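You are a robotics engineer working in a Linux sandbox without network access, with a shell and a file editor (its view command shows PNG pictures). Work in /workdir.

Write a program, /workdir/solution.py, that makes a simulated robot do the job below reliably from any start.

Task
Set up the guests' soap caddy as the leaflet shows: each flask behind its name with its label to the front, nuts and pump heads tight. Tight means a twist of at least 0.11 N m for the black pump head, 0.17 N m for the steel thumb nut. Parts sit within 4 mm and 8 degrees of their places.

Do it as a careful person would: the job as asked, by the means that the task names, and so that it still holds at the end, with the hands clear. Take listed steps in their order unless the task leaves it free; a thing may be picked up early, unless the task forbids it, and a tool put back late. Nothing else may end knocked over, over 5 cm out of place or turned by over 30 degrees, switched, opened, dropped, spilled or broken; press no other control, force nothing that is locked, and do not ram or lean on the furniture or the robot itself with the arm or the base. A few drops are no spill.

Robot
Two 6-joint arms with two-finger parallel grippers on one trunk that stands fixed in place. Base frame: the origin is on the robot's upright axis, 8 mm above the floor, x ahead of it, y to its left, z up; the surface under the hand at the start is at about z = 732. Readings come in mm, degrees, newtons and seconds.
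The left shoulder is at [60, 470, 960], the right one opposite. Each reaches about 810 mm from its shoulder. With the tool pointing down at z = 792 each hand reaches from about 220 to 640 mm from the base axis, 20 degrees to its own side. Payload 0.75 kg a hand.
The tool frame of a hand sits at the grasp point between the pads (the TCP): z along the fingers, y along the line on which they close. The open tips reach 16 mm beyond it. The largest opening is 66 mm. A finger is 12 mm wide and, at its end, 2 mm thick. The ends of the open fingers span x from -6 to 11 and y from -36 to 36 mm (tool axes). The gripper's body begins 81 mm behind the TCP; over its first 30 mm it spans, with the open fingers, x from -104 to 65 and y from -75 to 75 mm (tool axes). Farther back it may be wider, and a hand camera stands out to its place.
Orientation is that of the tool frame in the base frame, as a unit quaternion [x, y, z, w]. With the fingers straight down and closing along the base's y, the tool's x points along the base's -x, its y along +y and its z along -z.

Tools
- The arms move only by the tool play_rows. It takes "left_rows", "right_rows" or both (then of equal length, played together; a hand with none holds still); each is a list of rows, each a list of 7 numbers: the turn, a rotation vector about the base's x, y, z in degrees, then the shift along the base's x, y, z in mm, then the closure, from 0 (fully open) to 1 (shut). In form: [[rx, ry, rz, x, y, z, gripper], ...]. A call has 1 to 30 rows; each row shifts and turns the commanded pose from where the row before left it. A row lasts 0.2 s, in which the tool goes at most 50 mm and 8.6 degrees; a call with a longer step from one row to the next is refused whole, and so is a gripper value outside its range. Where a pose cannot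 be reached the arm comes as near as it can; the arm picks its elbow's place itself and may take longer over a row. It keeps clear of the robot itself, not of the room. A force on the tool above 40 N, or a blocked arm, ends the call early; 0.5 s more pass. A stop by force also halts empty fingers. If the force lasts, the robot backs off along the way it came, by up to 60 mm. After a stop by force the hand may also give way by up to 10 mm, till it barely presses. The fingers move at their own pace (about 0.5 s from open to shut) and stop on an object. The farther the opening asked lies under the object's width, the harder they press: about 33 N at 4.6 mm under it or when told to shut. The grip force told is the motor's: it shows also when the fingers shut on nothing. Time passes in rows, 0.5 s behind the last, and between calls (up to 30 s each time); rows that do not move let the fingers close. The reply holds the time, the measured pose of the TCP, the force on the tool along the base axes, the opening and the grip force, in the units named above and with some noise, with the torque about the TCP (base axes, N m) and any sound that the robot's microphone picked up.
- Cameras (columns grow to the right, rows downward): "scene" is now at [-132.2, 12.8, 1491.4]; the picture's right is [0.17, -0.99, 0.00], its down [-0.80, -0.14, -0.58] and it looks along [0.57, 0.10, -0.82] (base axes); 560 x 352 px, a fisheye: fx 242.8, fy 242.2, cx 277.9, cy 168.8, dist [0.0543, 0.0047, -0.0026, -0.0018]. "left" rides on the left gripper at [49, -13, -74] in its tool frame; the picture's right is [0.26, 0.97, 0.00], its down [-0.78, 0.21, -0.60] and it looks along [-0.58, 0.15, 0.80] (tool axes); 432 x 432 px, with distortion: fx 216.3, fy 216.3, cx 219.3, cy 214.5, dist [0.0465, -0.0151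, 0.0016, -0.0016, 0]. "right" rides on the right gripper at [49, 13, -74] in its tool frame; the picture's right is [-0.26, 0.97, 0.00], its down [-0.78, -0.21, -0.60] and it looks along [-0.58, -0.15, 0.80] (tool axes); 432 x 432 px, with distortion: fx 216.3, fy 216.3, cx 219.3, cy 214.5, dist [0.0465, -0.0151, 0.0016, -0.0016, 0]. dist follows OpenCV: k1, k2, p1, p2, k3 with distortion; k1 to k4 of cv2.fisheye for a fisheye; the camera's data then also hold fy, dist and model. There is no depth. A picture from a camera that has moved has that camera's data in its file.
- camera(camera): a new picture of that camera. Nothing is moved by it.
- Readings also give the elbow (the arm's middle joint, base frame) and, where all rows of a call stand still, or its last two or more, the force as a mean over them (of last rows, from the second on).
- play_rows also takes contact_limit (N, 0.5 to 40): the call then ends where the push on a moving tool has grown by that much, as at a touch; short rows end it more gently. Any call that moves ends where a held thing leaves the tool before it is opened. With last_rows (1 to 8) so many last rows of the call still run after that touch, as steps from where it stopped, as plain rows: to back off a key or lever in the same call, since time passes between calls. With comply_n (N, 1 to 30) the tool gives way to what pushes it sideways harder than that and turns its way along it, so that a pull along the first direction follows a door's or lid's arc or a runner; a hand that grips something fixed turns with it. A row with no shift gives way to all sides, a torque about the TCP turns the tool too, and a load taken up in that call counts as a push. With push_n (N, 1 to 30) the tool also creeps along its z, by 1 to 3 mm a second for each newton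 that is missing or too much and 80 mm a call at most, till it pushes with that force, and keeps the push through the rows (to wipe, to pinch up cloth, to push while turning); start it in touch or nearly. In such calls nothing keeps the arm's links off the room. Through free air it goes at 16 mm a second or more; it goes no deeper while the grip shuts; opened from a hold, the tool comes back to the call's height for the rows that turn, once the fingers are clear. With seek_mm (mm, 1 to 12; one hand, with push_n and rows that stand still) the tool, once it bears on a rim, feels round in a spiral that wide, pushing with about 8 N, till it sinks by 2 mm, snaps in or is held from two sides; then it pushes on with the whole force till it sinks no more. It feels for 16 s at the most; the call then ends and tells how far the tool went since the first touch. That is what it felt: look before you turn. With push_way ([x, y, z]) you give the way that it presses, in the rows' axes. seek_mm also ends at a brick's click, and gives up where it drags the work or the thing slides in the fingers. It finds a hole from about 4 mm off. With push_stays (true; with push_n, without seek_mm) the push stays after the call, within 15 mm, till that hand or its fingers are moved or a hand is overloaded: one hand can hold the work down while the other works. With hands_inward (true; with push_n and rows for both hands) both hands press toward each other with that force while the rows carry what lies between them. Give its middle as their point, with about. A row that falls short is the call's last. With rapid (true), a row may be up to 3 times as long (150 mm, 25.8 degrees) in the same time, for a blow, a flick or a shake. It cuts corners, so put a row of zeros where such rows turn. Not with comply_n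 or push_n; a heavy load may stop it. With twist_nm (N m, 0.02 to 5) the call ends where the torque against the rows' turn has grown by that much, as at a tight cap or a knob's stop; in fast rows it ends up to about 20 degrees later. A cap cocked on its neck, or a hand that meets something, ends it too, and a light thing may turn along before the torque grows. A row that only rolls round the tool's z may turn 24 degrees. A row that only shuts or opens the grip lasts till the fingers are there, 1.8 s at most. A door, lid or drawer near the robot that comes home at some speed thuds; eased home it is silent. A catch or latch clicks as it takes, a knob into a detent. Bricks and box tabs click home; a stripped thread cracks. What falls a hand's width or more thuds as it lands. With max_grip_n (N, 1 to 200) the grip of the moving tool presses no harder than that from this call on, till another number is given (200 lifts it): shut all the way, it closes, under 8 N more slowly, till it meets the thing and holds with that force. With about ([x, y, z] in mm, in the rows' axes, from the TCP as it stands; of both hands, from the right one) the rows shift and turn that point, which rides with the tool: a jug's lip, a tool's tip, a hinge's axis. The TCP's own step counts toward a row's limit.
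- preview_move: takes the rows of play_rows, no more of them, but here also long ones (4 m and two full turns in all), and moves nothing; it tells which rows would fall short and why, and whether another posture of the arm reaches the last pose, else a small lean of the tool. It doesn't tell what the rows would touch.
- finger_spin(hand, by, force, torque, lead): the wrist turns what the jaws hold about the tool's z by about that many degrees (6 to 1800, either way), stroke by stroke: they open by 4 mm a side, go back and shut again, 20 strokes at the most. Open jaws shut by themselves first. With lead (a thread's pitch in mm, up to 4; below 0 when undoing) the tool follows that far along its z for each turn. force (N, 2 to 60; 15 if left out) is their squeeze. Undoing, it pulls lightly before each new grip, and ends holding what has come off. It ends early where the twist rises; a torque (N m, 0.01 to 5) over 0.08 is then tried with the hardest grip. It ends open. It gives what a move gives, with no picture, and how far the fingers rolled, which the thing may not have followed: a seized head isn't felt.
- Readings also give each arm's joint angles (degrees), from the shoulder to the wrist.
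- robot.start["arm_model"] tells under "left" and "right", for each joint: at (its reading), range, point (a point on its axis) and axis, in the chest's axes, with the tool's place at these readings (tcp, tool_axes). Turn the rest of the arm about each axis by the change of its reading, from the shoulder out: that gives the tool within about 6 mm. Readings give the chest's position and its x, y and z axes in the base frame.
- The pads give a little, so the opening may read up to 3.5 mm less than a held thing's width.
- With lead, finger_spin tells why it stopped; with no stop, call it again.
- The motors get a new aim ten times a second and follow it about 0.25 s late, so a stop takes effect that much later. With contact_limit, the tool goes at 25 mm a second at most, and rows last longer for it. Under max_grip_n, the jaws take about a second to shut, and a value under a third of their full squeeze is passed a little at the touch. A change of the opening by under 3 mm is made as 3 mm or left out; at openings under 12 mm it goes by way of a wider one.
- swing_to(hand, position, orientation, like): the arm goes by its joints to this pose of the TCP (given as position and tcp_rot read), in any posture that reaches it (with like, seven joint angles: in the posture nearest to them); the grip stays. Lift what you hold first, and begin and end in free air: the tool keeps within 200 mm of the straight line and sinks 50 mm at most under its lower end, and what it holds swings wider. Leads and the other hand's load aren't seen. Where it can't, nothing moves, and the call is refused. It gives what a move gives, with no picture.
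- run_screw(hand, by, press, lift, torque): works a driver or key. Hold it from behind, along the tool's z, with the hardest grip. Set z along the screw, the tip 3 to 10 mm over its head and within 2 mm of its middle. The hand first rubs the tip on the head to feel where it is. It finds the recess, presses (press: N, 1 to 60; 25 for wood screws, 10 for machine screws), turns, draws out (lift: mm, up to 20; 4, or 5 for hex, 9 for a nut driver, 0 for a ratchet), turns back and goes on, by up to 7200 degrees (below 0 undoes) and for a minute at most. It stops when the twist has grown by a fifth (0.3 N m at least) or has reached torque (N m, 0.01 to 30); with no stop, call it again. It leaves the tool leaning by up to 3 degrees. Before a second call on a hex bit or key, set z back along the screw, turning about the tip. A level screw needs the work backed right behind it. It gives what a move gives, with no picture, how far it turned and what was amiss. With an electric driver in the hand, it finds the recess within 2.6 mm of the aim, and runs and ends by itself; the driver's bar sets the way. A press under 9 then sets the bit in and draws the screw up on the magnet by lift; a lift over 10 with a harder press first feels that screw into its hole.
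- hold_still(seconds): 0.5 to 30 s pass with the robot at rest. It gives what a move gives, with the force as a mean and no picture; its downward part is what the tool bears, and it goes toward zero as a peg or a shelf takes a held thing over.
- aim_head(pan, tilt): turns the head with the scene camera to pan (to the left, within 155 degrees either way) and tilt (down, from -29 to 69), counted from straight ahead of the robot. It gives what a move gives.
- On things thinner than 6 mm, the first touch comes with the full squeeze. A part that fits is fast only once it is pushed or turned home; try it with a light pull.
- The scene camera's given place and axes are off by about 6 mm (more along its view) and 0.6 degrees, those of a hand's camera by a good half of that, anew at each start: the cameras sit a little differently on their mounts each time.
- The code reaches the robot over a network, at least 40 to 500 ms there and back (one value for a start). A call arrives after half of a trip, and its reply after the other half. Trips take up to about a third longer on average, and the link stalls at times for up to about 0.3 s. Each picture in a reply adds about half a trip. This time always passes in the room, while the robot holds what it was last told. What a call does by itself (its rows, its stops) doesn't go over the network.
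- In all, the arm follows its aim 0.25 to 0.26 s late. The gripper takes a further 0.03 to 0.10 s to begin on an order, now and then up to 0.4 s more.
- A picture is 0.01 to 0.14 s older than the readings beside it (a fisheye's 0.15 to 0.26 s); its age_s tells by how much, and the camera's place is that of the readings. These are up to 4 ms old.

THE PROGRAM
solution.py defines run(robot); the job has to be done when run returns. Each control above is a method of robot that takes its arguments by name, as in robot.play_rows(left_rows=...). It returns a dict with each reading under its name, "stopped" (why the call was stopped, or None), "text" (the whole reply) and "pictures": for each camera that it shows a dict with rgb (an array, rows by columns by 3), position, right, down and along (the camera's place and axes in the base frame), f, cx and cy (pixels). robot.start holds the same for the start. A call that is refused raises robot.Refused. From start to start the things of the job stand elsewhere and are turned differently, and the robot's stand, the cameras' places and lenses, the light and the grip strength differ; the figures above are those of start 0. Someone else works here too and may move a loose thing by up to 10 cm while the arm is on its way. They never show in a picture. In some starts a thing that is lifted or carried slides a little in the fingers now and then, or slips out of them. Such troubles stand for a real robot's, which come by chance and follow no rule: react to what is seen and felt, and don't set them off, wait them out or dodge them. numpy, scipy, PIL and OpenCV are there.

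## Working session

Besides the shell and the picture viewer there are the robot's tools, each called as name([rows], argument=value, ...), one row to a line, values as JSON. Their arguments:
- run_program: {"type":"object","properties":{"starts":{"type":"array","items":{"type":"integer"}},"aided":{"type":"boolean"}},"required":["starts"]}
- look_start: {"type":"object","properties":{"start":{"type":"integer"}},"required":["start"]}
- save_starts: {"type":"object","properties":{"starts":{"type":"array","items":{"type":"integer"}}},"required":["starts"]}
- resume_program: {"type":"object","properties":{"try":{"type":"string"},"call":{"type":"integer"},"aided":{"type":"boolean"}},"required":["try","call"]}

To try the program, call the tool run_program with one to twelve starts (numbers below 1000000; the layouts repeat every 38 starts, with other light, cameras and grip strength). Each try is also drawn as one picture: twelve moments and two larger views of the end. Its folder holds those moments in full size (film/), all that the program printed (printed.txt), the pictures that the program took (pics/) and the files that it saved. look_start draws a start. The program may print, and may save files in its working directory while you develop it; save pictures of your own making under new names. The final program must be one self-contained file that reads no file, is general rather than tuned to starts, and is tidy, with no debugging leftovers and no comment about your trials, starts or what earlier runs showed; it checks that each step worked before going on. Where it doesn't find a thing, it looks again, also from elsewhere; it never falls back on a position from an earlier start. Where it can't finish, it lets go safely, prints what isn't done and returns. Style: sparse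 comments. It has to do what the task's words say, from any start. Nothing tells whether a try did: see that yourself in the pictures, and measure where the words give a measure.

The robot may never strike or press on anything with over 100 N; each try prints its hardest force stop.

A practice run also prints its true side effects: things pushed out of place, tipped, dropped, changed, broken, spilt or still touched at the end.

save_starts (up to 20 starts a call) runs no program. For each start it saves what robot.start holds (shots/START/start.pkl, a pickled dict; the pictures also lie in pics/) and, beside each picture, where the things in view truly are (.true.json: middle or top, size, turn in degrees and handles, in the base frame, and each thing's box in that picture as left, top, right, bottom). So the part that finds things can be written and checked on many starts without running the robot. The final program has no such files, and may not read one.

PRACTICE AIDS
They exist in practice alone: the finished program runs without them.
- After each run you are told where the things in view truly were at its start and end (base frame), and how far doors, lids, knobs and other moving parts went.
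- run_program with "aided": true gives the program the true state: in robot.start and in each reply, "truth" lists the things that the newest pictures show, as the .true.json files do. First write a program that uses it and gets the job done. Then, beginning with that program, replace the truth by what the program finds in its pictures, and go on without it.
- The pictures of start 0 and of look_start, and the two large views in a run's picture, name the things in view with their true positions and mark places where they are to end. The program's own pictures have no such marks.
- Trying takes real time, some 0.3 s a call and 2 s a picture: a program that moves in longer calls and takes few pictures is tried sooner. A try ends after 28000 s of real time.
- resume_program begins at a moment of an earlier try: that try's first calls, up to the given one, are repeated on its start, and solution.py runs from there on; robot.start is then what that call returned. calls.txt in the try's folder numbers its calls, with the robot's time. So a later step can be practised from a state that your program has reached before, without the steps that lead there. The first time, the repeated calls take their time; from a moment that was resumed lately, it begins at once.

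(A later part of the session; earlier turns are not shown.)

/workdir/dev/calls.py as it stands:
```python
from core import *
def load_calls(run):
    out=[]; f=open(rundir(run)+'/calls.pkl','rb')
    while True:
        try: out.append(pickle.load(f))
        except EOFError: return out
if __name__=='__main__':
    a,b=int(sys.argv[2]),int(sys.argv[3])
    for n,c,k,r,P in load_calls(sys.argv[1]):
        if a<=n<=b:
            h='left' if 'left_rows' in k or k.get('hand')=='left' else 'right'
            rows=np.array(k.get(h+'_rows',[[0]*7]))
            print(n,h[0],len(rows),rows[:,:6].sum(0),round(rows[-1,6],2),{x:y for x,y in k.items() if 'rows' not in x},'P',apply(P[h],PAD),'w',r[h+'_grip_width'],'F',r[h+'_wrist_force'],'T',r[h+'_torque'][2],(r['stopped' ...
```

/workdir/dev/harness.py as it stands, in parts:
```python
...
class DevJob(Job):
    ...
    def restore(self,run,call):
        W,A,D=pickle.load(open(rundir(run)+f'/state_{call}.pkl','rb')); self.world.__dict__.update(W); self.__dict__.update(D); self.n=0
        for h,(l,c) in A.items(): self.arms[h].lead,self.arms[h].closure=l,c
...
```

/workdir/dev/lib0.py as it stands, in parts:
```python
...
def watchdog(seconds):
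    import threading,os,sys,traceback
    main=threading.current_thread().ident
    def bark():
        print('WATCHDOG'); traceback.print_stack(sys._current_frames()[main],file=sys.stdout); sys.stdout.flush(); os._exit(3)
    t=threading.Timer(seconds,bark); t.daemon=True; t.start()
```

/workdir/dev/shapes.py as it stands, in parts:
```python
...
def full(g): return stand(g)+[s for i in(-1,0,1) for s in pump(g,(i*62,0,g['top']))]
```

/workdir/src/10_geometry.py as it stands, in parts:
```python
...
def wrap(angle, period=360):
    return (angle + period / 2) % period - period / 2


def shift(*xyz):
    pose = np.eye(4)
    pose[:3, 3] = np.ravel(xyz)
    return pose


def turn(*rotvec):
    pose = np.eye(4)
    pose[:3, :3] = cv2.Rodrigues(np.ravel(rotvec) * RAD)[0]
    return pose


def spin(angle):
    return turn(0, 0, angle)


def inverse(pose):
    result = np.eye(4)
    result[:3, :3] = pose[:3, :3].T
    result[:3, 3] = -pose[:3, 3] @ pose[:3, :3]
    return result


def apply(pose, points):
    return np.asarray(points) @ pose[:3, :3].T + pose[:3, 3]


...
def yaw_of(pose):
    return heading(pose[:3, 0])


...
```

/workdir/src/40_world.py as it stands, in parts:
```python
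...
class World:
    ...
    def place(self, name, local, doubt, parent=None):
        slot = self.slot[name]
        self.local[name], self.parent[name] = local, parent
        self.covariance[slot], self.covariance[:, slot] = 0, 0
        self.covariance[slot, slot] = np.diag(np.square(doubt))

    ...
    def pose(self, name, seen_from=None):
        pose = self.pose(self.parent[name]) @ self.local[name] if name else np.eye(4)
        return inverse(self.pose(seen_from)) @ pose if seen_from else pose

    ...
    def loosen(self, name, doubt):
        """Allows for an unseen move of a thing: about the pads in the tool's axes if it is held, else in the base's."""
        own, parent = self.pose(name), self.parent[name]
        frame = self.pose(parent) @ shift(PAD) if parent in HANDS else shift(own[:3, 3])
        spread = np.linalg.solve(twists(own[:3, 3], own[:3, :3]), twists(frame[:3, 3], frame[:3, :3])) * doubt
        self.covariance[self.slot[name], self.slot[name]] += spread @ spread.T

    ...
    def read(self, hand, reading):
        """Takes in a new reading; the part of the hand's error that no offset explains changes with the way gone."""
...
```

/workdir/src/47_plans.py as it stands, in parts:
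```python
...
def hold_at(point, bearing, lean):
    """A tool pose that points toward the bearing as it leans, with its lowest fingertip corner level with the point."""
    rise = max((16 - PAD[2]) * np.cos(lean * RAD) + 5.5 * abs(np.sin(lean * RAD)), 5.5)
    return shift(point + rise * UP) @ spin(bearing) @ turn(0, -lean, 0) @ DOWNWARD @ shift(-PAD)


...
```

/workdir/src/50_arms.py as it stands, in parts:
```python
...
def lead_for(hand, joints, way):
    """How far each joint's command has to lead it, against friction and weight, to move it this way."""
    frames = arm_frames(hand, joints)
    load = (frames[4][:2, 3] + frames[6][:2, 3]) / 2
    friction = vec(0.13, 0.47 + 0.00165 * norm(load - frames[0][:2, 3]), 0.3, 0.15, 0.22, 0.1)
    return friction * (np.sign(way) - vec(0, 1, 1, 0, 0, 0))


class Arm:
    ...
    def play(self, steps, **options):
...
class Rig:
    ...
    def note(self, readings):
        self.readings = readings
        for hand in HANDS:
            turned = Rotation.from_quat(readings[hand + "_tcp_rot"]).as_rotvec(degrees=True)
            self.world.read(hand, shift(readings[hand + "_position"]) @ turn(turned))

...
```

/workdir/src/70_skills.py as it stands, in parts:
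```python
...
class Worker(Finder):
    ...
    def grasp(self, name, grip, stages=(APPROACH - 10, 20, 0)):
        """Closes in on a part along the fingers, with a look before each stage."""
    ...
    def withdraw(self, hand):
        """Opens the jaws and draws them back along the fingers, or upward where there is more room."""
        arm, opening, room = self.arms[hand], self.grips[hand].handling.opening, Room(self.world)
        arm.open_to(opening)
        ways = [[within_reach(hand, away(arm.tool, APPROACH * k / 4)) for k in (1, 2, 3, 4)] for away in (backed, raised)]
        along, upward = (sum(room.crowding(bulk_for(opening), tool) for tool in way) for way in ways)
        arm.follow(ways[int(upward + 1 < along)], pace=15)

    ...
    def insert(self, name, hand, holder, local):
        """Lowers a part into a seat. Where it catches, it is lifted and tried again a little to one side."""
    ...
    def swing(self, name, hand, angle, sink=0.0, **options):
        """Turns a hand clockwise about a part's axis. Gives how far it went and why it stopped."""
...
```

resume_program(try="041_start384", call=403, aided=true)

```text
start 384: the program ran to its end; ended at 884 s after 32 calls; force stops 0; side effects: none; picture: runs/044_start384/film.png
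truly, at the start (base frame, mm): black bottle caddy middle [415.0, 8.0, 822.0], turned -74.0 degrees; steel drip dish middle [337.0, 338.0, 756.0], turned -99.0 degrees; teal shampoo flask middle [514.0, 197.0, 820.0], turned -97.0 degrees; pink conditioner flask middle [452.0, 298.0, 820.0], turned 95.0 degrees; orange shower gel flask middle [424.0, 204.0, 820.0], turned 28.0 degrees; silver lock plate middle [251.0, 21.0, 766.0], turned -104.0 degrees; steel thumb nut middle [304.0, -217.0, 757.0], turned -136.0 degrees; steel thumb nut middle [413.0, -330.0, 757.0], turned -102.0 degrees; black pump head middle [546.0, -212.0, 838.0], turned -115.0 degrees; black pump head middle [520.0, -268.0, 838.0], turned -115.0 degrees; black pump head middle [494.0, -324.0, 838.0], turned -115.0 degrees; grey drying stand middle [526.0, -271.0, 806.0], turned -115.0 degrees; grey plate rest middle [251.0, 21.0, 756.0], turned -104.0 degrees; notebook middle [740.0, -324.0, 756.0], turned -7.0 degrees
truly, at the end (base frame, mm): black bottle caddy middle [414.0, 8.0, 822.0], turned -73.0 degrees; steel drip dish middle [385.0, -1.0, 766.0], turned -72.0 degrees; teal shampoo flask middle [421.0, 74.0, 830.0], turned -73.0 degrees; pink conditioner flask middle [438.0, 15.0, 830.0], turned -73.0 degrees; orange shower gel flask middle [457.0, -43.0, 830.0], turned -74.0 degrees; silver lock plate middle [439.0, 17.0, 883.0], turned -73.0 degrees; steel thumb nut middle [406.0, 123.0, 894.0], turned -145.0 degrees; steel thumb nut middle [413.0, -330.0, 757.0], turned -102.0 degrees; black pump head middle [546.0, -212.0, 838.0], turned -115.0 degrees; black pump head middle [520.0, -268.0, 838.0], turned -115.0 degrees; black pump head middle [494.0, -324.0, 838.0],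 turned -115.0 degrees; grey plate rest middle [251.0, 21.0, 756.0], turned -104.0 degrees; soap caddy leaflet middle [694.0, 186.0, 882.0], turned -101.0 degrees; grey drying stand middle [526.0, -271.0, 806.0], turned -115.0 degrees
run 2141.9 -73 -101 T 0.07 F -6 4 -6 22.8 24.0 
s 2145.7 -73 -105 T 0.1 F -4 2 -6 22.8 23.9 
s 2149.5 -73 -109 T 0.06 F -3 2 -5 22.9 23.5 
s 2153.5 -73 -113 T 0.06 F -3 3 -7 22.9 24.0 
s 2157.7 -73 -117 T 0.11 F -4 3 -4 22.9 23.3 
s 2161.8 -73 -121 T 0.07 F -7 5 -7 22.9 24.3 
s 2165.6 -73 -125 T 0.1 F 0 -1 -3 22.9 24.1 
s 2169.3 -73 -128 T 0.08 F -3 2 -3 22.9 23.6 
s 2173.4 -73 -132 T 0.1 F -2 0 -3 22.9 24.0 
s 2177.6 -73 -136 T 0.16 F -2 0 -2 22.9 24.3 
s 2181.2 -73 -140 T 0.17 F 3 -4 0 22.9 23.7 
s 2185.2 -73 -142 T 0.21 F 2 -2 0 22.9 24.4 
s 2189.0 -73 -143 T 0.16 F 4 -5 0 22.9 23.7 
s 2193.0 -73 -143 T 0.14 F 6 -6 0 23.0 23.9 
s 2197.1 -73 -143 T 0.19 F 5 -6 0 23.0 23.9 
regrip 2197.9 -73 -143 T 0.01 F 1 -2 0 23.0 24.1 
0.04 2198.9 -73 -143 T -0.1 F -1 3 0 23.0 24.0 stopped in row 3 (left hand): the torque grew by the amount asked; the commanded pose is now the measured one
regrip 2198.2 -73 -143 T -0.01 F -2 2 0 23.0 23.9 
0.07 2199.1 -73 -143 T -0.16 F 0 0 0 23.1 24.0 stopped in row 3 (left hand): the torque grew by the amount asked; the commanded pose is now the measured one
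regrip 2198.5 -73 -143 T -0.04 F -1 1 0 23.0 23.6 
0.1 2199.7 -73 -143 T -0.11 F -1 2 1 23.0 24.6 stopped in row 3 (left hand): the torque grew by the amount asked; the commanded pose is now the measured one
regrip 2198.9 -73 -143 T 0.01 F 0 1 0 23.0 23.3 
0.13 2204.3 -73 -143 T -0.14 F 0 2 2 23.0 23.9 stopped in row 6 (left hand): the torque grew by the amount asked; the commanded pose is now the measured one
regrip 2203.4 -73 -143 T -0.01 F -1 1 0 23.0 23.9 
0.16 2210.9 -73 -143 T 0.13 F 2 -1 0 22.9 24.6 
!! [354] finger_spin None ['fingers rolled: 20.0', 'strokes: 2']
spin 2246.3 -73 -145 T -0.04 F 4 -2 0 35.8 0.0 
time: 883.7
left_position: [403.2, 123.1, 906.2]
left_tcp_rot: [0.985, -0.173, -0.013, 0.008]
left_wrist_force: [3.6, -2.0, -0.5]
left_mean force: [-0.04, 0.45, -1.69]
left_torque: [0.12, 0.09, -0.04]
left_grip_width: 35.8
left_grip_force: 0.0
left_joint angles: [44.6, 30.1, 0.0, 76.1, 1.7, 74.4, -155.8]
left_elbow: [204.0, 327.8, 1189.9]
right_position: [263.6, -417.7, 1098.6]
right_tcp_rot: [0.0
```

```bash
cd /workdir/dev; python3 - <<'EOF'
from calls import *
for run,ns in (('041_start384',(397,404,405,406,413,414,415)),('041_start382',(531,540,570,574,575,576,577))):
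  for n,c,k,r,P in load_calls(run):
    if n in ns: print(n,[(t['name'][:12],t['centre'],t['yaw']) for t in r.get('truth',[]) if 'bottle caddy' in t['name'] or 'nut' in t['name'] and t['centre'][2]>850],r['left_torque'][2],r['left_grip_width'])
print([t for t in r['truth'] if 'nut' in t['name'] or 'pump' in t['name']][:2]); print(r.keys())
EOF
ls ../runs/044_start384; grep -h -A3 -E "finger_spin" ../runs/016_start34/printed.txt | cut -c1-250 | tail -20
```

```text
397 [('black bottle', [416.0, 8.0, 822.0], -74.0), ('steel thumb ', [409.0, 122.0, 895.0], 43.0)] 0.05 22.8
404 [('black bottle', [416.0, 8.0, 822.0], -74.0), ('steel thumb ', [409.0, 122.0, 894.0], -145.0)] 0.16 23.1
405 [('black bottle', [416.0, 8.0, 822.0], -74.0), ('steel thumb ', [409.0, 122.0, 894.0], -146.0)] 0.12 23.0
406 [('black bottle', [416.0, 8.0, 822.0], -74.0), ('steel thumb ', [409.0, 122.0, 894.0], -146.0)] 0.03 36.9
413 [('black bottle', [416.0, 8.0, 822.0], -74.0), ('steel thumb ', [409.0, 122.0, 894.0], -146.0)] 0.07 22.9
414 [('black bottle', [416.0, 9.0, 822.0], -74.0), ('steel thumb ', [409.0, 123.0, 894.0], -170.0)] 0.01 0.0
415 [('black bottle', [416.0, 9.0, 822.0], -74.0), ('steel thumb ', [409.0, 123.0, 894.0], -170.0)] -0.02 0.0
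531 [('black bottle', [433.0, 150.0, 813.0], -90.0), ('steel thumb ', [459.0, 262.0, 885.0], -4.0)] 0.03 22.6
540 [('black bottle', [447.0, 150.0, 821.0], -90.0), ('steel thumb ', [485.0, 262.0, 887.0], 30.0)] -0.03 0.0
570 [('black bottle', [433.0, 151.0, 813.0], -91.0)] 0.0 37.1
574 [('black bottle', [433.0, 151.0, 813.0], -91.0), ('steel thumb ', [460.0, 262.0, 885.0], 29.0)] -0.04 23.0
575 [('black bottle', [435.0, 151.0, 813.0], -91.0), ('steel thumb ', [463.0, 263.0, 884.0], -131.0)] 0.19 23.0
576 [('black bottle', [441.0, 151.0, 816.0], -92.0), ('steel thumb ', [474.0, 262.0, 886.0], -126.0)] 0.0 0.0
577 [('black bottle', [440.0, 151.0, 816.0], -92.0), ('steel thumb ', [473.0, 262.0, 886.0], -126.0)] 0.0 0.0
[{'name': 'black pump head', 'centre': [595.0, -36.0, 829.0], 'size': [32.0, 46.0, 146.0], 'yaw': -102.0, 'tilt': 0, 'foot_top_z': [756.0, 902.0]}, {'name': 'black pump head', 'centre': [582.0, -96.0, 829.0], 'size': [32.0, 46.0, 146.0], 'yaw': -102.0, 'tilt': 0, 'foot_top_z': [756.0, 902.0]}]
dict_keys(['stopped', 'time', 'left_position', 'left_tcp_rot', 'left_wrist_force', 'left_torque', 'left_grip_width', 'left_grip_force', 'left_joint angles', 'left_elbow', 'right_position', 'right_tcp_rot', 'right_wrist_force', 'right_torque', 'right_grip_width', 'right_grip_force', 'right_joint angles', 'right_elbow', "right joints allow a turn about the tool's z of", 'chest position', 'chest axes', 'head pan, tilt', 'truth'])
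calls.pkl
calls.txt
film
film.png
printed.txt
solution.py
   [44] finger_spin the arm has no room for the strokes ['fingers rolled: 203.0', 'strokes: 5']
  [44] spin t 91.9 right [444.8 -85.1 895.6] F [-1.9, 0.0, 0.3] T [0.09, -0.15, 0.03] w 23.0 19.0
[112.7  26.  141.9] [ 45.2  41.7  56.3   0.4  81.1 148.2]
#14 [45] right  caddy 0.67/1035/1.4 e[ 0.2 -0.2 -0.3 -2.9] 0.0s
```

```bash
cd /workdir; cat > dev/x_tight.py <<'EOF'
import sys; sys.path.insert(0,'/workdir/dev')
from harness import *
def run(robot):
    out=sys.stdout; sys.stdout=open('log.txt','w',buffering=1)
    watchdog(1500); job=DevJob(robot); job.restore('041_start384',322); job.note(robot.start); h='left'; a=job.arms[h]; w=job.world; nut='second nut'
    a.closure=1.; a.lead=lead_for(h,a.joints,0)
    w.place(nut,shift(apply(inverse(w.pose('caddy'))@a.tool,PAD)-10*UP),np.zeros(6),'caddy')
    def st(tag):
        r=job.readings; T=[r[h+'_torque'][2]]; s=r['stopped']
        for k in range(2): a.play(np.zeros((1,6))); T.append(job.readings[h+'_torque'][2])
        print(tag,*[int(t['yaw']) for t in job.truth if 'bottle caddy' in t['name'] or 'nut' in t['name'] and t['centre'][2]>850],'T',*T,'F',*np.round(r[h+'_wrist_force']).astype(int),r[h+'_grip_width'],r[h+'_grip_force'],apply(inverse(w.pose(nut))@a.tool,PAD),(s or '')[:60],file=out)
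    job.swing(nut,h,146,0.5,touching=True,care=0); job.swing(nut,h,50,0,touching=True,care=0,pace=6); st('run')
    w.place(nut,shift(-112,ROW,137),np.full(6,.3),'caddy'); job.turned[nut]=2190
    b=-40-yaw_of(w.pose(nut))
    def G(tips=3,lean=0,tilt=0,dx=0): return Grip(h,HANDLING['nut'],lean,shift(0,0,11)@spin(b)@turn(tilt,0,0)@shift(dx,0,-11)@hold_at(tips*UP,0,lean))
    job.grips[h]=G()
    for tag,g,ang,pace in [('t9',G(9),12,4),('t6',G(6),12,4),('t1.5',G(1.5),12,4),('lean45',G(3,45),12,4),('fast',G(3),25,30),('tilt6',G(4,0,6),12,4),('dx3',G(3,dx=3),12,4),('dx-3',G(3,dx=-3),12,4),('roll',G(3),0,0),('rapid',G(3),0,1)]:
        job.withdraw(h)
        try: job.grasp(nut,g,[APPROACH])
        except Setback as e: print(tag,e,file=out); continue
        if ang: job.swing(nut,h,ang,0,touching=True,pace=pace,care=0)
        else:
            z=w.reading[h][:3,2]; a.play([np.r_[z*(23,45)[pace],0,0,0],np.zeros(6)],**({'rapid':True} if pace else {}))
        st(tag)
    job.withdraw(h)
EOF
cp dev/x_tight.py solution.py
```

```text
(no output)
```

resume_program(try="041_start384", call=403, aided=true)

```text
start 384: the program crashed; ended at 1027 s after 127 calls; force stops 0; side effects: caddy nut is still touched; picture: runs/045_start384/film.png
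truly, at the start (base frame, mm): black bottle caddy middle [415.0, 8.0, 822.0], turned -74.0 degrees; steel drip dish middle [337.0, 338.0, 756.0], turned -99.0 degrees; teal shampoo flask middle [514.0, 197.0, 820.0], turned -97.0 degrees; pink conditioner flask middle [452.0, 298.0, 820.0], turned 95.0 degrees; orange shower gel flask middle [424.0, 204.0, 820.0], turned 28.0 degrees; silver lock plate middle [251.0, 21.0, 766.0], turned -104.0 degrees; steel thumb nut middle [304.0, -217.0, 757.0], turned -136.0 degrees; steel thumb nut middle [413.0, -330.0, 757.0], turned -102.0 degrees; black pump head middle [546.0, -212.0, 838.0], turned -115.0 degrees; black pump head middle [520.0, -268.0, 838.0], turned -115.0 degrees; black pump head middle [494.0, -324.0, 838.0], turned -115.0 degrees; grey drying stand middle [526.0, -271.0, 806.0], turned -115.0 degrees; grey plate rest middle [251.0, 21.0, 756.0], turned -104.0 degrees; notebook middle [740.0, -324.0, 756.0], turned -7.0 degrees
truly, at the end (base frame, mm): black bottle caddy middle [415.0, 8.0, 822.0], turned -73.0 degrees; steel drip dish middle [385.0, -1.0, 766.0], turned -73.0 degrees; teal shampoo flask middle [421.0, 74.0, 830.0], turned -73.0 degrees; pink conditioner flask middle [438.0, 15.0, 830.0], turned -73.0 degrees; orange shower gel flask middle [457.0, -43.0, 830.0], turned -74.0 degrees; silver lock plate middle [439.0, 17.0, 883.0], turned -73.0 degrees; steel thumb nut middle [406.0, 123.0, 894.0], turned -167.0 degrees; steel thumb nut middle [413.0, -330.0, 757.0], turned -102.0 degrees; black pump head middle [546.0, -212.0, 838.0], turned -115.0 degrees; black pump head middle [520.0, -268.0, 838.0], turned -115.0 degrees; black pump head middle [494.0, -324.0, 838.0],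 turned -115.0 degrees; grey plate rest middle [251.0, 21.0, 756.0], turned -104.0 degrees; soap caddy leaflet middle [694.0, 186.0, 882.0], turned -101.0 degrees; grey drying stand middle [526.0, -271.0, 806.0], turned -115.0 degrees
run -73 -142 T 0.1 0.13 0.09 F 1 -2 0 23.0 24.2 [-1.7 -1.1 10.9] 
t9 -73 -143 T 0.16 0.18 0.15 F 0 1 1 22.9 24.1 [-0.1 -0.4 14.1] 
t6 -73 -143 T 0.09 0.1 0.11 F -7 7 0 22.8 24.0 [ 1.7  0.6 11.9] 
t1.5 -73 -144 T 0.15 0.1 0.12 F 0 -2 2 22.6 24.1 [1.1 0.1 9. ] 
lean45 -73 -144 T -0.02 0.04 0.02 F -3 3 1 22.8 24.3 [ 0.6  0.8 13.8] 
fast -73 -153 T 0.19 0.16 0.1 F -5 2 4 22.3 23.9 [4.4 0.3 9.1] 
tilt6 -73 -153 T 0.14 0.12 0.13 F 5 -8 9 23.2 24.0 [1.3 0.5 9.9] 
dx3 -73 -159 T 0.16 0.17 0.13 F -5 5 0 22.9 24.0 [3.1 1.1 9.2] 
dx-3 -73 -167 T 0.22 0.19 0.14 F 2 2 6 22.6 24.1 [-1.9 -1.2  9.2] 
roll -73 -167 T 0.16 0.13 0.12 F 0 -2 2 23.0 23.8 [ 0.3 -0.8  9.3] 
Traceback (most recent call last):
  File "solution.py", line 23, in run
    z=w.reading[h][:3,2]; a.play([np.r_[z*(23,45)[pace],0,0,0],np.zeros(6)],**({'rapid':True} if pace else {}))
                          ~~~~~~^^^^^^^^^^^^^^^^^^^^^^^^^^^^^^^^^^^^^^^^^^^^^^^^^^^^^^^^^^^^^^^^^^^^^^^^^^^^^^^
  File "/workdir/src/50_arms.py", line 35, in play
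    stopped = self.rig.call("play_rows", **{self.hand + "_rows": rows[first:first + 30]}, **options)
  File "/workdir/dev/harness.py", line 7, in call
    super().call(control,**k); r=self.readings
    ~~~~~~~~~~~~^^^^^^^^^^^^^
  File "/workdir/src/50_arms.py", line 171, in call
    self.note(getattr(self.robot, control)(**arguments))
              ~~~~~~~~~~~~~~~~~~~~~~~~~~~~^^^^^^^^^^^^^
Refused: row 1 steps farther than a row can; nothing moved
```

```bash
cd /workdir; cat > dev/x_tight.py <<'EOF'
import sys; sys.path.insert(0,'/workdir/dev')
from harness import *
def run(robot):
    out=sys.stdout; sys.stdout=open('log.txt','w',buffering=1)
    watchdog(2500); job=DevJob(robot); job.restore('041_start384',322); job.note(robot.start); h='left'; a=job.arms[h]; w=job.world; nut='second nut'
    a.closure=1.; a.lead=lead_for(h,a.joints,0)
    w.place(nut,shift(apply(inverse(w.pose('caddy'))@a.tool,PAD)-10*UP),np.zeros(6),'caddy')
    def yaw():
        y=[int(t['yaw']) for t in job.truth if 'bottle caddy' in t['name'] or 'nut' in t['name'] and t['centre'][2]>850]; return int(wrap(y[0]-y[-1]-100)+100)
    def off():
        p=apply(inverse(a.tool)@w.pose(nut),(0,0,11)); return '%.1f,%.1f'%(p[0]-3.5,p[2])
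    job.swing(nut,h,146,0.5,touching=True,care=0); job.swing(nut,h,50,0,touching=True,care=0,pace=6); print(yaw(),file=out)
    w.place(nut,shift(-112,ROW,137),np.full(6,.3),'caddy'); job.turned[nut]=2190
    b=-40-yaw_of(w.pose(nut))
    def G(tips=3,lean=0,tilt=0,dx=0): return Grip(h,HANDLING['nut'],lean,shift(0,0,11)@spin(b)@turn(tilt,0,0)@shift(dx,0,-11)@hold_at(tips*UP,0,lean))
    job.grips[h]=G()
    for tips,dx in [(4,0),(12.5,0),(12.5,3),(8,1.5),(8,3),(8,-3),(4,1.5),(4,-1.5),(4,3),(4,-3),(4,4.5),(4,-4.5),(1,0),(1,3),(1,-3)]:
        job.withdraw(h)
        try: job.grasp(nut,G(tips,dx=dx),[APPROACH])
        except Setback as e: print(tips,dx,e,file=out); continue
        job.see(h,nut); o=off(); T=[]; W=[a.opening]
        for k in range(4):
            a.play([np.r_[0,0,-2,0,0,0]]*2,about=list(map(float,w.reading[h][:3,:3]@apply(inverse(a.tool)@w.pose(nut),(0,0,11))))); T.append(job.readings[h+'_torque'][2]); W.append(a.opening)
        job.see(h,nut)
        print(tips,dx,'yaw',yaw(),'T %.3f'%np.mean(T),o,off(),*W[::2],file=out)
    job.withdraw(h)
EOF
cp dev/x_tight.py solution.py
```

```text
(no output)
```

resume_program(try="041_start384", call=403, aided=true)

```text
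start 384: the program ran to its end; ended at 1135 s after 226 calls; force stops 0; side effects: none; picture: runs/046_start384/film.png
truly, at the start (base frame, mm): black bottle caddy middle [415.0, 8.0, 822.0], turned -74.0 degrees; steel drip dish middle [337.0, 338.0, 756.0], turned -99.0 degrees; teal shampoo flask middle [514.0, 197.0, 820.0], turned -97.0 degrees; pink conditioner flask middle [452.0, 298.0, 820.0], turned 95.0 degrees; orange shower gel flask middle [424.0, 204.0, 820.0], turned 28.0 degrees; silver lock plate middle [251.0, 21.0, 766.0], turned -104.0 degrees; steel thumb nut middle [304.0, -217.0, 757.0], turned -136.0 degrees; steel thumb nut middle [413.0, -330.0, 757.0], turned -102.0 degrees; black pump head middle [546.0, -212.0, 838.0], turned -115.0 degrees; black pump head middle [520.0, -268.0, 838.0], turned -115.0 degrees; black pump head middle [494.0, -324.0, 838.0], turned -115.0 degrees; grey drying stand middle [526.0, -271.0, 806.0], turned -115.0 degrees; grey plate rest middle [251.0, 21.0, 756.0], turned -104.0 degrees; notebook middle [740.0, -324.0, 756.0], turned -7.0 degrees
truly, at the end (base frame, mm): black bottle caddy middle [413.0, 9.0, 822.0], turned -73.0 degrees; steel drip dish middle [384.0, -1.0, 766.0], turned -72.0 degrees; teal shampoo flask middle [419.0, 75.0, 830.0], turned -73.0 degrees; pink conditioner flask middle [437.0, 16.0, 830.0], turned -73.0 degrees; orange shower gel flask middle [456.0, -42.0, 830.0], turned -73.0 degrees; silver lock plate middle [438.0, 18.0, 883.0], turned -73.0 degrees; steel thumb nut middle [404.0, 123.0, 894.0], turned -176.0 degrees; steel thumb nut middle [413.0, -330.0, 757.0], turned -102.0 degrees; black pump head middle [546.0, -212.0, 838.0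], turned -115.0 degrees; black pump head middle [520.0, -268.0, 838.0], turned -115.0 degrees; black pump head middle [494.0, -324.0, 838.0], turned -115.0 degrees; grey plate rest middle [251.0, 21.0, 756.0], turned -104.0 degrees; soap caddy leaflet middle [694.0, 186.0, 882.0], turned -101.0 degrees; grey drying stand middle [526.0, -271.0, 806.0], turned -115.0 degrees
70
4 0 yaw 70 T 0.118 -0.5,10.7 -2.5,11.9 23.0 22.9 22.9
12.5 0 yaw 70 T 0.145 0.6,15.9 1.3,14.5 22.9 22.8 22.9
12.5 3 yaw 71 T 0.152 3.6,14.0 4.0,13.4 22.9 22.8 22.8
8 1.5 yaw 71 T 0.185 1.6,11.1 1.9,10.6 23.0 22.9 22.9
8 3 yaw 71 T 0.115 3.0,13.2 1.6,15.2 22.9 22.8 22.9
8 -3 yaw 71 T 0.082 -2.7,10.8 -5.3,11.6 23.0 22.9 22.8
4 1.5 yaw 72 T 0.200 1.0,11.1 1.3,10.1 23.0 23.0 22.9
4 -1.5 yaw 76 T 0.145 -1.1,6.1 -0.5,5.5 23.0 22.9 22.6
4 3 yaw 76 T 0.122 2.7,8.4 2.2,7.5 23.0 23.0 22.8
4 -3 yaw 82 T 0.180 -2.3,5.9 -1.6,5.6 23.0 23.0 22.9
4 4.5 yaw 83 T 0.228 4.9,8.3 6.5,7.9 22.8 22.9 22.7
4 -4.5 yaw 97 T 0.263 -4.6,6.6 -4.3,5.9 22.6 22.6 22.6
1 0 yaw 97 T 0.168 -0.2,6.4 -2.2,6.5 22.9 22.6 22.7
1 3 yaw 98 T 0.235 2.9,6.7 5.3,6.3 23.0 22.4 22.4
1 -3 yaw 103 T 0.153 -2.6,6.7 -1.7,6.2 23.0 22.6 22.6
```

```bash
cd /workdir; python3 - <<'EOF'
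s=open('dev/x_tight.py').read()
s=s.replace("; job.swing(nut,h,50,0,touching=True,care=0,pace=6)","")
i=s.index("    for tips,dx in")
s=s[:i]+'''    for tips,dx,n in [(0,-3.5,16),(0,-3.5,10),(0,0,8),(0,-4.5,8),(0,3,8),(0,-2,8),(0,0,8)]:
        job.withdraw(h)
        try: job.grasp(nut,G(tips,dx=dx),[APPROACH])
        except Setback as e: print(tips,dx,e,file=out); continue
        job.see(h,nut); o=off(); T=[]; W=[a.opening]; y=yaw()
        for k in range(n):
            a.play([np.r_[0,0,-3,0,0,0]],about=list(map(float,w.reading[h][:3,:3]@apply(inverse(a.tool)@w.pose(nut),(0,0,11))))); T.append('%d:%d'%(yaw(),round(100*job.readings[h+'_torque'][2]))); W.append(a.opening)
        job.see(h,nut)
        print(tips,dx,o,off(),*W[::4],'Fz',job.readings[h+'_wrist_force'][2],'|',y,*T,file=out)
    job.withdraw(h)
    T=[]
    for k in range(12): a.play([np.r_[0,0,-3,0,0,0]]); T.append(job.readings[h+'_torque'][2])
    print('free',np.mean(T),np.std(T),file=out)
'''
open('dev/x_tight.py','w').write(s)
EOF
cp dev/x_tight.py solution.py
```

```text
(no output)
```

resume_program(try="041_start384", call=403, aided=true)

```text
start 384: the program ran to its end; ended at 1020 s after 162 calls; force stops 0; side effects: none; picture: runs/047_start384/film.png
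truly, at the start (base frame, mm): black bottle caddy middle [415.0, 8.0, 822.0], turned -74.0 degrees; steel drip dish middle [337.0, 338.0, 756.0], turned -99.0 degrees; teal shampoo flask middle [514.0, 197.0, 820.0], turned -97.0 degrees; pink conditioner flask middle [452.0, 298.0, 820.0], turned 95.0 degrees; orange shower gel flask middle [424.0, 204.0, 820.0], turned 28.0 degrees; silver lock plate middle [251.0, 21.0, 766.0], turned -104.0 degrees; steel thumb nut middle [304.0, -217.0, 757.0], turned -136.0 degrees; steel thumb nut middle [413.0, -330.0, 757.0], turned -102.0 degrees; black pump head middle [546.0, -212.0, 838.0], turned -115.0 degrees; black pump head middle [520.0, -268.0, 838.0], turned -115.0 degrees; black pump head middle [494.0, -324.0, 838.0], turned -115.0 degrees; grey drying stand middle [526.0, -271.0, 806.0], turned -115.0 degrees; grey plate rest middle [251.0, 21.0, 756.0], turned -104.0 degrees; notebook middle [740.0, -324.0, 756.0], turned -7.0 degrees
truly, at the end (base frame, mm): black bottle caddy middle [413.0, 9.0, 822.0], turned -73.0 degrees; steel drip dish middle [385.0, 0.0, 766.0], turned -73.0 degrees; teal shampoo flask middle [420.0, 76.0, 830.0], turned -73.0 degrees; pink conditioner flask middle [437.0, 16.0, 830.0], turned -73.0 degrees; orange shower gel flask middle [455.0, -44.0, 830.0], turned -73.0 degrees; silver lock plate middle [437.0, 17.0, 883.0], turned -74.0 degrees; steel thumb nut middle [405.0, 123.0, 894.0], turned -139.0 degrees; steel thumb nut middle [413.0, -330.0, 757.0], turned -102.0 degrees; black pump head middle [546.0, -212.0, 838.0], turned -115.0 degrees; black pump head middle [520.0, -268.0, 838.0], turned -115.0 degrees; black pump head middle [494.0, -324.0, 838.0],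 turned -115.0 degrees; grey plate rest middle [251.0, 21.0, 756.0], turned -104.0 degrees; soap caddy leaflet middle [694.0, 186.0, 882.0], turned -101.0 degrees; grey drying stand middle [526.0, -271.0, 806.0], turned -115.0 degrees
28
0 -3.5 -4.7,5.4 -3.2,8.5 22.3 22.3 28.9 22.8 22.8 Fz 8.9 | 28 31:3 34:4 36:9 39:9 42:9 45:12 48:5 -38:12 -69:2 -67:4 -63:3 -61:5 -57:-1 -54:3 -51:4 -48:5
0 -3.5 -2.7,5.2 -2.4,4.5 23.0 23.0 23.0 Fz 5.0 | -47 -45:1 -42:8 -39:7 -36:8 -33:11 -30:8 -27:7 -24:8 -21:12 -18:2
0 0 0.4,5.7 0.9,5.1 23.0 23.0 23.0 Fz 1.8 | -18 -15:7 -13:7 -10:6 -7:7 -3:3 -1:9 2:1 5:10
0 -4.5 -4.6,5.4 -4.4,4.9 22.6 22.6 22.4 Fz 8.1 | 5 7:8 10:6 13:7 16:6 19:7 21:4 24:9 27:6
0 3 3.0,5.8 3.5,5.3 22.3 22.3 22.3 Fz 6.4 | 27 30:11 32:3 35:20 38:5 41:10 44:9 47:10 50:11
0 -2 -1.1,5.9 -0.9,5.5 22.7 22.7 23.0 Fz 3.7 | 51 53:9 56:15 59:25 62:27 63:27 64:27 64:20 64:21
0 0 0.6,5.9 -0.3,5.5 22.7 22.6 23.0 Fz 4.9 | 64 64:13 64:28 64:20 65:30 65:25 66:27 66:25 66:18
free 0.021666666666666667 0.020344259359556173
```

```bash
cd /workdir; python3 - <<'EOF'
s=open('dev/x_tight.py').read()
s=s.replace("job.swing(nut,h,146,0.5,touching=True,care=0)","job.swing(nut,h,146,0.5,touching=True,care=0); job.swing(nut,h,50,0,touching=True,care=0,pace=6)")
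i=s.index("    for tips,dx,n in")
s=s[:i]+'''    for tips,lean,dx,n in [(2,45,4,6),(2,45,8,6),(2,45,12,6),(2,70,4,6),(2,70,10,6),(2,70,16,6),(2,70,22,6)]:
        job.withdraw(h)
        try: job.grasp(nut,G(tips,lean,dx=dx),[APPROACH])
        except Setback as e: print(tips,dx,e,file=out); continue
        job.see(h,nut); o=off(); T=[]; W=[a.opening]; y=yaw()
        for k in range(n):
            job.swing(nut,h,3,0,touching=True,care=0); T.append('%d:%d'%(yaw(),round(100*job.readings[h+'_torque'][2]))); W.append(a.opening)
        job.see(h,nut)
        print(lean,dx,o,off(),*W[::3],'F',job.readings[h+'_wrist_force'],'|',y,*T,file=out)
    job.withdraw(h)
'''
open('dev/x_tight.py','w').write(s)
EOF
cp dev/x_tight.py solution.py
```

```text
(no output)
```

resume_program(try="041_start384", call=403, aided=true)

```text
start 384: the program ran to its end; ended at 931 s after 67 calls; force stops 0; side effects: none; picture: runs/048_start384/film.png
truly, at the start (base frame, mm): black bottle caddy middle [415.0, 8.0, 822.0], turned -74.0 degrees; steel drip dish middle [337.0, 338.0, 756.0], turned -99.0 degrees; teal shampoo flask middle [514.0, 197.0, 820.0], turned -97.0 degrees; pink conditioner flask middle [452.0, 298.0, 820.0], turned 95.0 degrees; orange shower gel flask middle [424.0, 204.0, 820.0], turned 28.0 degrees; silver lock plate middle [251.0, 21.0, 766.0], turned -104.0 degrees; steel thumb nut middle [304.0, -217.0, 757.0], turned -136.0 degrees; steel thumb nut middle [413.0, -330.0, 757.0], turned -102.0 degrees; black pump head middle [546.0, -212.0, 838.0], turned -115.0 degrees; black pump head middle [520.0, -268.0, 838.0], turned -115.0 degrees; black pump head middle [494.0, -324.0, 838.0], turned -115.0 degrees; grey drying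 stand middle [526.0, -271.0, 806.0], turned -115.0 degrees; grey plate rest middle [251.0, 21.0, 756.0], turned -104.0 degrees; notebook middle [740.0, -324.0, 756.0], turned -7.0 degrees
truly, at the end (base frame, mm): black bottle caddy middle [419.0, 13.0, 822.0], turned -76.0 degrees; steel drip dish middle [389.0, 5.0, 766.0], turned -75.0 degrees; teal shampoo flask middle [428.0, 79.0, 830.0], turned -76.0 degrees; pink conditioner flask middle [442.0, 19.0, 830.0], turned -76.0 degrees; orange shower gel flask middle [459.0, -40.0, 830.0], turned -76.0 degrees; silver lock plate middle [444.0, 21.0, 883.0], turned -76.0 degrees; steel thumb nut middle [413.0, -330.0, 757.0], turned -102.0 degrees; black pump head middle [546.0, -212.0, 838.0], turned -115.0 degrees; black pump head middle [520.0, -268.0, 838.0], turned -115.0 degrees; black pump head middle [494.0, -324.0, 838.0], turned -115.0 degrees; grey plate rest middle [251.0, 21.0, 756.0], turned -104.0 degrees; grey drying stand middle [526.0, -271.0, 806.0], turned -115.0 degrees; soap caddy leaflet middle [694.0, 186.0, 882.0], turned -101.0 degrees
69
45 4 3.1,4.0 15.2,-2.7 22.6 22.1 20.0 F [-0.7, -5.0, -3.9] | 69 69:-7 69:-2 69:-5 69:1 69:-10 69:-5
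2 8 the second nut is not where it was
2 12 the second nut is not where it was
2 4 the second nut is not where it was
2 10 the second nut is not where it was
70 16 3.3,-0.4 2.9,3.3 20.6 20.6 20.4 F [-0.8, -1.8, -1.7] | 69 69:18 70:15 70:16 71:24 72:18 72:18
2 22 the second nut is not where it was
```

```bash
cd /workdir; python3 - <<'EOF'
s=open('dev/x_tight.py').read()
i=s.index("    for tips,lean,dx,n in")
s=s[:i]+'''    for step,n in [(2,6),(7,2),(7,2),(14,1),(14,1),(23,1),(23,1),(23,1),(23,2),(-2,6),(-7,2),(-14,1),(-23,1),(-23,1),(2,25),(23,1),(23,1)]:
        job.withdraw(h)
        try: job.grasp(nut,G(6,dx=-1.5),[APPROACH])
        except Setback as e: print(e,file=out); continue
        job.see(h,nut); o=off(); W=[a.opening]; y=yaw()
        a.play([np.r_[w.reading[h][:3,2]*step,0,0,0]]*n); W.append(a.opening); T=job.readings[h+'_torque'][2]
        w.loosen('caddy',(0,0,.5,1,1,0)); job.see(h,nut)
        print(step,n,o,off(),*W,'|',y,yaw(),T,file=out)
    job.withdraw(h)
'''
open('dev/x_tight.py','w').write(s)
EOF
cp dev/x_tight.py solution.py
```

```text
(no output)
```

resume_program(try="041_start384", call=403, aided=true)

```text
start 384: the program ran to its end; ended at 1123 s after 205 calls; force stops 0; side effects: none; picture: runs/049_start384/film.png
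truly, at the start (base frame, mm): black bottle caddy middle [415.0, 8.0, 822.0], turned -74.0 degrees; steel drip dish middle [337.0, 338.0, 756.0], turned -99.0 degrees; teal shampoo flask middle [514.0, 197.0, 820.0], turned -97.0 degrees; pink conditioner flask middle [452.0, 298.0, 820.0], turned 95.0 degrees; orange shower gel flask middle [424.0, 204.0, 820.0], turned 28.0 degrees; silver lock plate middle [251.0, 21.0, 766.0], turned -104.0 degrees; steel thumb nut middle [304.0, -217.0, 757.0], turned -136.0 degrees; steel thumb nut middle [413.0, -330.0, 757.0], turned -102.0 degrees; black pump head middle [546.0, -212.0, 838.0], turned -115.0 degrees; black pump head middle [520.0, -268.0, 838.0], turned -115.0 degrees; black pump head middle [494.0, -324.0, 838.0], turned -115.0 degrees; grey drying stand middle [526.0, -271.0, 806.0], turned -115.0 degrees; grey plate rest middle [251.0, 21.0, 756.0], turned -104.0 degrees; notebook middle [740.0, -324.0, 756.0], turned -7.0 degrees
truly, at the end (base frame, mm): black bottle caddy middle [414.0, 8.0, 822.0], turned -73.0 degrees; steel drip dish middle [385.0, -1.0, 766.0], turned -72.0 degrees; teal shampoo flask middle [420.0, 74.0, 830.0], turned -73.0 degrees; pink conditioner flask middle [437.0, 16.0, 830.0], turned -73.0 degrees; orange shower gel flask middle [456.0, -43.0, 830.0], turned -74.0 degrees; silver lock plate middle [439.0, 17.0, 883.0], turned -73.0 degrees; steel thumb nut middle [406.0, 123.0, 894.0], turned -145.0 degrees; steel thumb nut middle [413.0, -330.0, 757.0], turned -102.0 degrees; black pump head middle [546.0, -212.0, 838.0], turned -115.0 degrees; black pump head middle [520.0, -268.0, 838.0], turned -115.0 degrees; black pump head middle [494.0, -324.0, 838.0],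 turned -115.0 degrees; grey plate rest middle [251.0, 21.0, 756.0], turned -104.0 degrees; soap caddy leaflet middle [694.0, 186.0, 882.0], turned -101.0 degrees; grey drying stand middle [526.0, -271.0, 806.0], turned -115.0 degrees
69
2 6 -2.1,11.6 -2.0,10.9 23.0 22.9 | 69 69 0.15
7 2 -1.6,10.1 -1.4,9.3 23.0 22.9 | 70 70 0.24
7 2 -0.5,13.6 -0.3,13.4 22.9 22.9 | 70 70 0.17
14 1 -1.3,11.6 -0.7,12.2 23.0 23.0 | 70 70 0.18
14 1 -0.3,8.6 1.7,8.3 23.0 22.9 | 70 70 0.21
23 1 -1.8,11.9 -1.2,11.0 23.0 23.2 | 70 71 0.19
23 1 -1.0,11.5 -1.4,11.2 23.0 23.1 | 71 73 0.16
23 1 -0.9,10.0 -0.6,9.3 23.0 22.9 | 73 73 0.21
23 2 -1.7,8.5 -0.9,7.9 23.0 23.0 | 73 74 0.14
-2 6 -2.0,9.0 -1.2,8.7 23.0 22.8 | 74 74 -0.17
-7 2 -0.6,12.7 -1.2,12.2 23.0 22.9 | 74 74 -0.21
-14 1 -0.9,11.1 -1.1,10.9 23.0 23.0 | 73 73 -0.12
-23 1 -2.1,12.0 -1.6,11.6 23.0 23.0 | 73 65 -0.11
-23 1 -1.3,8.7 -1.0,7.6 23.0 23.0 | 65 43 0.02
2 25 -1.4,12.5 -0.2,10.2 23.0 22.9 | 44 71 0.23
23 1 -1.2,10.6 -0.3,9.0 23.0 23.1 | 71 71 0.19
23 1 -1.9,8.0 -2.3,7.5 23.0 22.9 | 71 72 0.17
```

```bash
cd /workdir; python3 - <<'EOF'
s=open('dev/x_tight.py').read()
i=s.index("    job.swing(nut,h,146"); j=s.index("    w.place(nut,shift(-112")
s=s[:i]+"    a.closure=.44; w.loosen('caddy',(0,0,1,3,3,0))\n"+s[j:]
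i=s.index("[(2,6),(7,2)"); j=s.index(":\n        job.withdraw")
s=s[:i]+"[(2,6),(-2,6),(-23,1),(-23,1),(-23,1),(-23,1),(-23,1),(2,30),(23,1)]"+s[j:]
open('dev/x_tight2.py','w').write(s)
EOF
cp dev/x_tight2.py solution.py; tail -2 runs/046_start384/calls.txt; cd dev; python3 - <<'EOF'
from calls import *
for d in sorted(glob.glob('../runs/0[34]*/calls.pkl')):
    run=d.split('/')[2]
    if run[:3] in('042','043','044','045','046','047','048','049'): continue
    try: C=load_calls(run)
    except Exception as e: continue
    print(run[4:],[round(np.median([c[3][h+'_grip_force'] for c in C if 20<c[3][h+'_grip_width']<25 and c[3][h+'_grip_force']>10] or [0]),1) for h in HANDS],end='; ')
EOF
```

```text
628 1132.6 s play_rows
629 1135.0 s play_rows
start34 [np.float64(0.0), np.float64(0.0)]; start380 [np.float64(0.0), np.float64(0.0)]; start384 [np.float64(0.0), np.float64(0.0)]; start386 [np.float64(0.0), np.float64(0.0)]; start397 [np.float64(0.0), np.float64(0.0)]; start413 [np.float64(0.0), np.float64(0.0)]; start380 [np.float64(0.0), np.float64(0.0)]; start380 [np.float64(26.0), np.float64(26.0)]; start381 [np.float64(28.9), np.float64(29.0)]; start382 [np.float64(22.0), np.float64(21.9)]; start383 [np.float64(21.0), np.float64(0.0)]; start384 [np.float64(24.0), np.float64(24.0)]; start386 [np.float64(33.0), np.float64(0.0)]; 
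```

resume_program(try="046_start384", call=629, aided=true)

```text
start 384: the program ran to its end; ended at 1299 s after 109 calls; force stops 0; side effects: none; picture: runs/050_start384/film.png
truly, at the start (base frame, mm): black bottle caddy middle [415.0, 8.0, 822.0], turned -74.0 degrees; steel drip dish middle [337.0, 338.0, 756.0], turned -99.0 degrees; teal shampoo flask middle [514.0, 197.0, 820.0], turned -97.0 degrees; pink conditioner flask middle [452.0, 298.0, 820.0], turned 95.0 degrees; orange shower gel flask middle [424.0, 204.0, 820.0], turned 28.0 degrees; silver lock plate middle [251.0, 21.0, 766.0], turned -104.0 degrees; steel thumb nut middle [304.0, -217.0, 757.0], turned -136.0 degrees; steel thumb nut middle [413.0, -330.0, 757.0], turned -102.0 degrees; black pump head middle [546.0, -212.0, 838.0], turned -115.0 degrees; black pump head middle [520.0, -268.0, 838.0], turned -115.0 degrees; black pump head middle [494.0, -324.0, 838.0], turned -115.0 degrees; grey drying stand middle [526.0, -271.0, 806.0], turned -115.0 degrees; grey plate rest middle [251.0, 21.0, 756.0], turned -104.0 degrees; notebook middle [740.0, -324.0, 756.0], turned -7.0 degrees
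truly, at the end (base frame, mm): black bottle caddy middle [413.0, 9.0, 822.0], turned -73.0 degrees; steel drip dish middle [384.0, -1.0, 766.0], turned -72.0 degrees; teal shampoo flask middle [419.0, 75.0, 830.0], turned -73.0 degrees; pink conditioner flask middle [437.0, 16.0, 830.0], turned -73.0 degrees; orange shower gel flask middle [456.0, -42.0, 830.0], turned -73.0 degrees; silver lock plate middle [438.0, 18.0, 883.0], turned -73.0 degrees; steel thumb nut middle [404.0, 123.0, 894.0], turned -175.0 degrees; steel thumb nut middle [413.0, -330.0, 757.0], turned -102.0 degrees; black pump head middle [546.0, -212.0, 838.0], turned -115.0 degrees; black pump head middle [520.0, -268.0, 838.0], turned -115.0 degrees; black pump head middle [494.0, -324.0, 838.0], turned -115.0 degrees; grey plate rest middle [251.0, 21.0, 756.0], turned -104.0 degrees; soap caddy leaflet middle [694.0, 186.0, 882.0], turned -101.0 degrees; grey drying stand middle [526.0, -271.0, 806.0], turned -115.0 degrees
2 6 0.0,8.3 1.0,8.0 23.0 22.8 | 103 103 0.09
-2 6 -1.4,10.4 -0.2,10.3 23.0 22.8 | 103 103 -0.08
-23 1 -1.4,9.6 -0.8,9.6 23.0 23.1 | 103 103 -0.18
-23 1 -2.0,8.7 -2.1,8.5 23.0 23.1 | 103 103 -0.17
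-23 1 -2.1,13.0 -2.9,12.2 23.0 23.2 | 102 102 -0.2
-23 1 -1.8,8.1 -1.4,7.8 23.0 23.1 | 102 102 -0.22
-23 1 -1.0,8.5 -1.0,8.0 23.0 23.1 | 102 102 -0.19
2 30 -1.4,9.1 2.7,7.8 23.0 23.0 | 102 102 0.2
23 1 -1.8,7.3 -1.6,6.1 23.0 22.8 | 102 102 0.21
```

```bash
cd /workdir/dev; python3 - <<'EOF'
from calls import *
def yaw(r):
    y=[int(t['yaw']) for t in r['truth'] if 'bottle caddy' in t['name'] or 'nut' in t['name'] and t['centre'][2]>850]; return int(wrap(y[0]-y[-1]-100)+100)
for run in ('045_start384','046_start384','047_start384'):
    C=load_calls(run); Y=[yaw(c[3]) for c in C]; print(run)
    for i,(n,c,k,r,P) in enumerate(C[:-2]):
        if (i>3 and any(abs(Y[j]-Y[j-1])>1 for j in (i-1,i,i+1)) if run[:3]!='047' else 14<i<24):
            print(n,Y[i],'rz %.0f'%np.array(k['left_rows'])[:,2].sum(),apply(P['left'],PAD),'w',r['left_grip_width'],r['left_grip_force'],'F',r['left_wrist_force'],'T',r['left_torque'])
EOF
```

```text
045_start384
386 71 rz 0 [410.4 127.3 894.1] w 22.9 24.0 F [-8.3, 5.4, 4.3] T [-0.11, -0.06, 0.0]
387 80 rz -25 [410.3 124.6 894.1] w 22.3 23.9 F [-5.1, 1.5, 3.9] T [-0.07, -0.15, 0.19]
388 80 rz 0 [410.3 124.6 894.1] w 22.3 23.8 F [-5.0, 2.3, 4.1] T [-0.12, -0.17, 0.16]
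409 80 rz 0 [411.  127.4 894.3] w 22.7 24.0 F [-5.4, 4.5, 0.4] T [-0.07, -0.08, 0.0]
410 86 rz -12 [410.5 126.5 894.2] w 22.9 24.0 F [-4.8, 4.8, -0.1] T [-0.12, -0.17, 0.16]
411 86 rz 0 [410.5 126.5 894.2] w 22.9 23.7 F [-4.2, 4.5, -0.1] T [-0.11, -0.17, 0.17]
424 86 rz 0 [405.9 130.9 894.1] w 22.6 23.1 F [-0.3, 3.8, 6.7] T [-0.12, 0.03, -0.02]
425 94 rz -12 [406.4 130.9 894. ] w 22.6 24.1 F [2.1, 1.6, 5.7] T [0.24, 0.05, 0.22]
426 94 rz 0 [406.8 130.8 894.3] w 22.6 23.8 F [4.4, -0.6, 9.4] T [0.15, 0.11, 0.19]
046_start384
435 72 rz 0 [406.6 129.9 894.4] w 23.0 24.1 F [0.4, -0.2, 12.0] T [-0.01, 0.08, -0.08]
437 74 rz -4 [406.6 129.8 894.2] w 23.0 24.3 F [-0.9, 0.9, 5.4] T [0.02, 0.0, 0.18]
438 75 rz -4 [406.7 129.5 894.2] w 22.9 23.8 F [-1.3, -0.4, 2.9] T [-0.03, 0.02, 0.15]
463 76 rz 0 [405.1 131.  894.2] w 23.0 23.8 F [-5.5, 4.1, 4.4] T [-0.1, -0.11, -0.06]
465 78 rz -4 [405.3 131.  894.2] w 23.0 23.8 F [0.2, -0.8, 2.5] T [-0.07, 0.11, 0.19]
466 82 rz -4 [405.4 131.2 894.2] w 23.0 23.7 F [-3.2, 0.4, 2.4] T [-0.08, 0.1, 0.23]
467 82 rz -4 [405.5 130.7 894.1] w 23.0 24.1 F [1.9, -4.1, 3.9] T [0.0, 0.17, 0.19]
492 83 rz 0 [403.4 132.2 894.3] w 22.6 23.9 F [-2.2, 2.2, 5.3] T [-0.03, 0.15, -0.01]
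494 86 rz -4 [403.6 132.4 894.5] w 22.6 23.7 F [-1.5, 2.4, 4.9] T [-0.02, 0.13, 0.21]
495 90 rz -4 [403.8 132.5 894.4] w 22.6 24.3 F [-1.8, 2.3, 4.7] T [0.05, 0.08, 0.28]
496 93 rz -4 [403.9 132.7 894.4] w 22.6 24.3 F [-4.7, 5.9, 5.0] T [-0.18, 0.05, 0.27]
497 97 rz -4 [404.  132.9 894.3] w 22.6 23.7 F [-5.6, 6.0, 3.2] T [-0.19, -0.1, 0.29]
499 97 rz 0 [408.  135.5 894.3] w 37.2 0.1 F [0.9, 1.3, 4.9] T [0.16, 0.14, -0.01]
544 100 rz -4 [405.9 131.  894.2] w 22.6 24.0 F [4.2, -4.6, 9.1] T [-0.18, 0.16, 0.16]
545 103 rz -4 [405.8 131.2 894.3] w 22.6 24.0 F [4.5, -3.2, 3.2] T [-0.02, 0.04, 0.2]
047_start384
340 34 rz -3 [404.9 132.6 894. ] w 22.3 23.9 F [-4.7, 0.9, 5.4] T [-0.14, -0.19, 0.04]
341 36 rz -3 [405.1 132.7 894. ] w 22.3 24.0 F [-5.0, 2.6, 6.5] T [-0.14, -0.23, 0.09]
342 39 rz -3 [405.2 132.8 894. ] w 22.3 24.4 F [-5.5, 1.8, 5.7] T [-0.14, -0.22, 0.09]
343 42 rz -3 [405.3 132.9 894. ] w 22.3 23.6 F [-5.1, 3.7, 5.5] T [-0.15, -0.19, 0.09]
344 45 rz -3 [405.5 133.  893.9] w 22.3 23.7 F [-7.2, 3.2, 7.3] T [-0.11, -0.23, 0.12]
345 48 rz -3 [405.5 133.1 893.9] w 22.3 24.8 F [-5.3, 2.5, 5.1] T [-0.13, -0.26, 0.05]
346 -38 rz -3 [406.  132.9 897.4] w 28.9 23.2 F [-3.6, 4.6, 17.7] T [-0.07, 0.07, 0.12]
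347 -69 rz -3 [406.7 132.6 898.7] w 22.8 23.7 F [-2.9, 0.3, 10.0] T [0.04, -0.07, 0.02]
348 -67 rz -3 [406.8 132.7 898.6] w 22.8 23.5 F [-4.4, 2.3, 9.3] T [-0.16, -0.1, 0.04]
```

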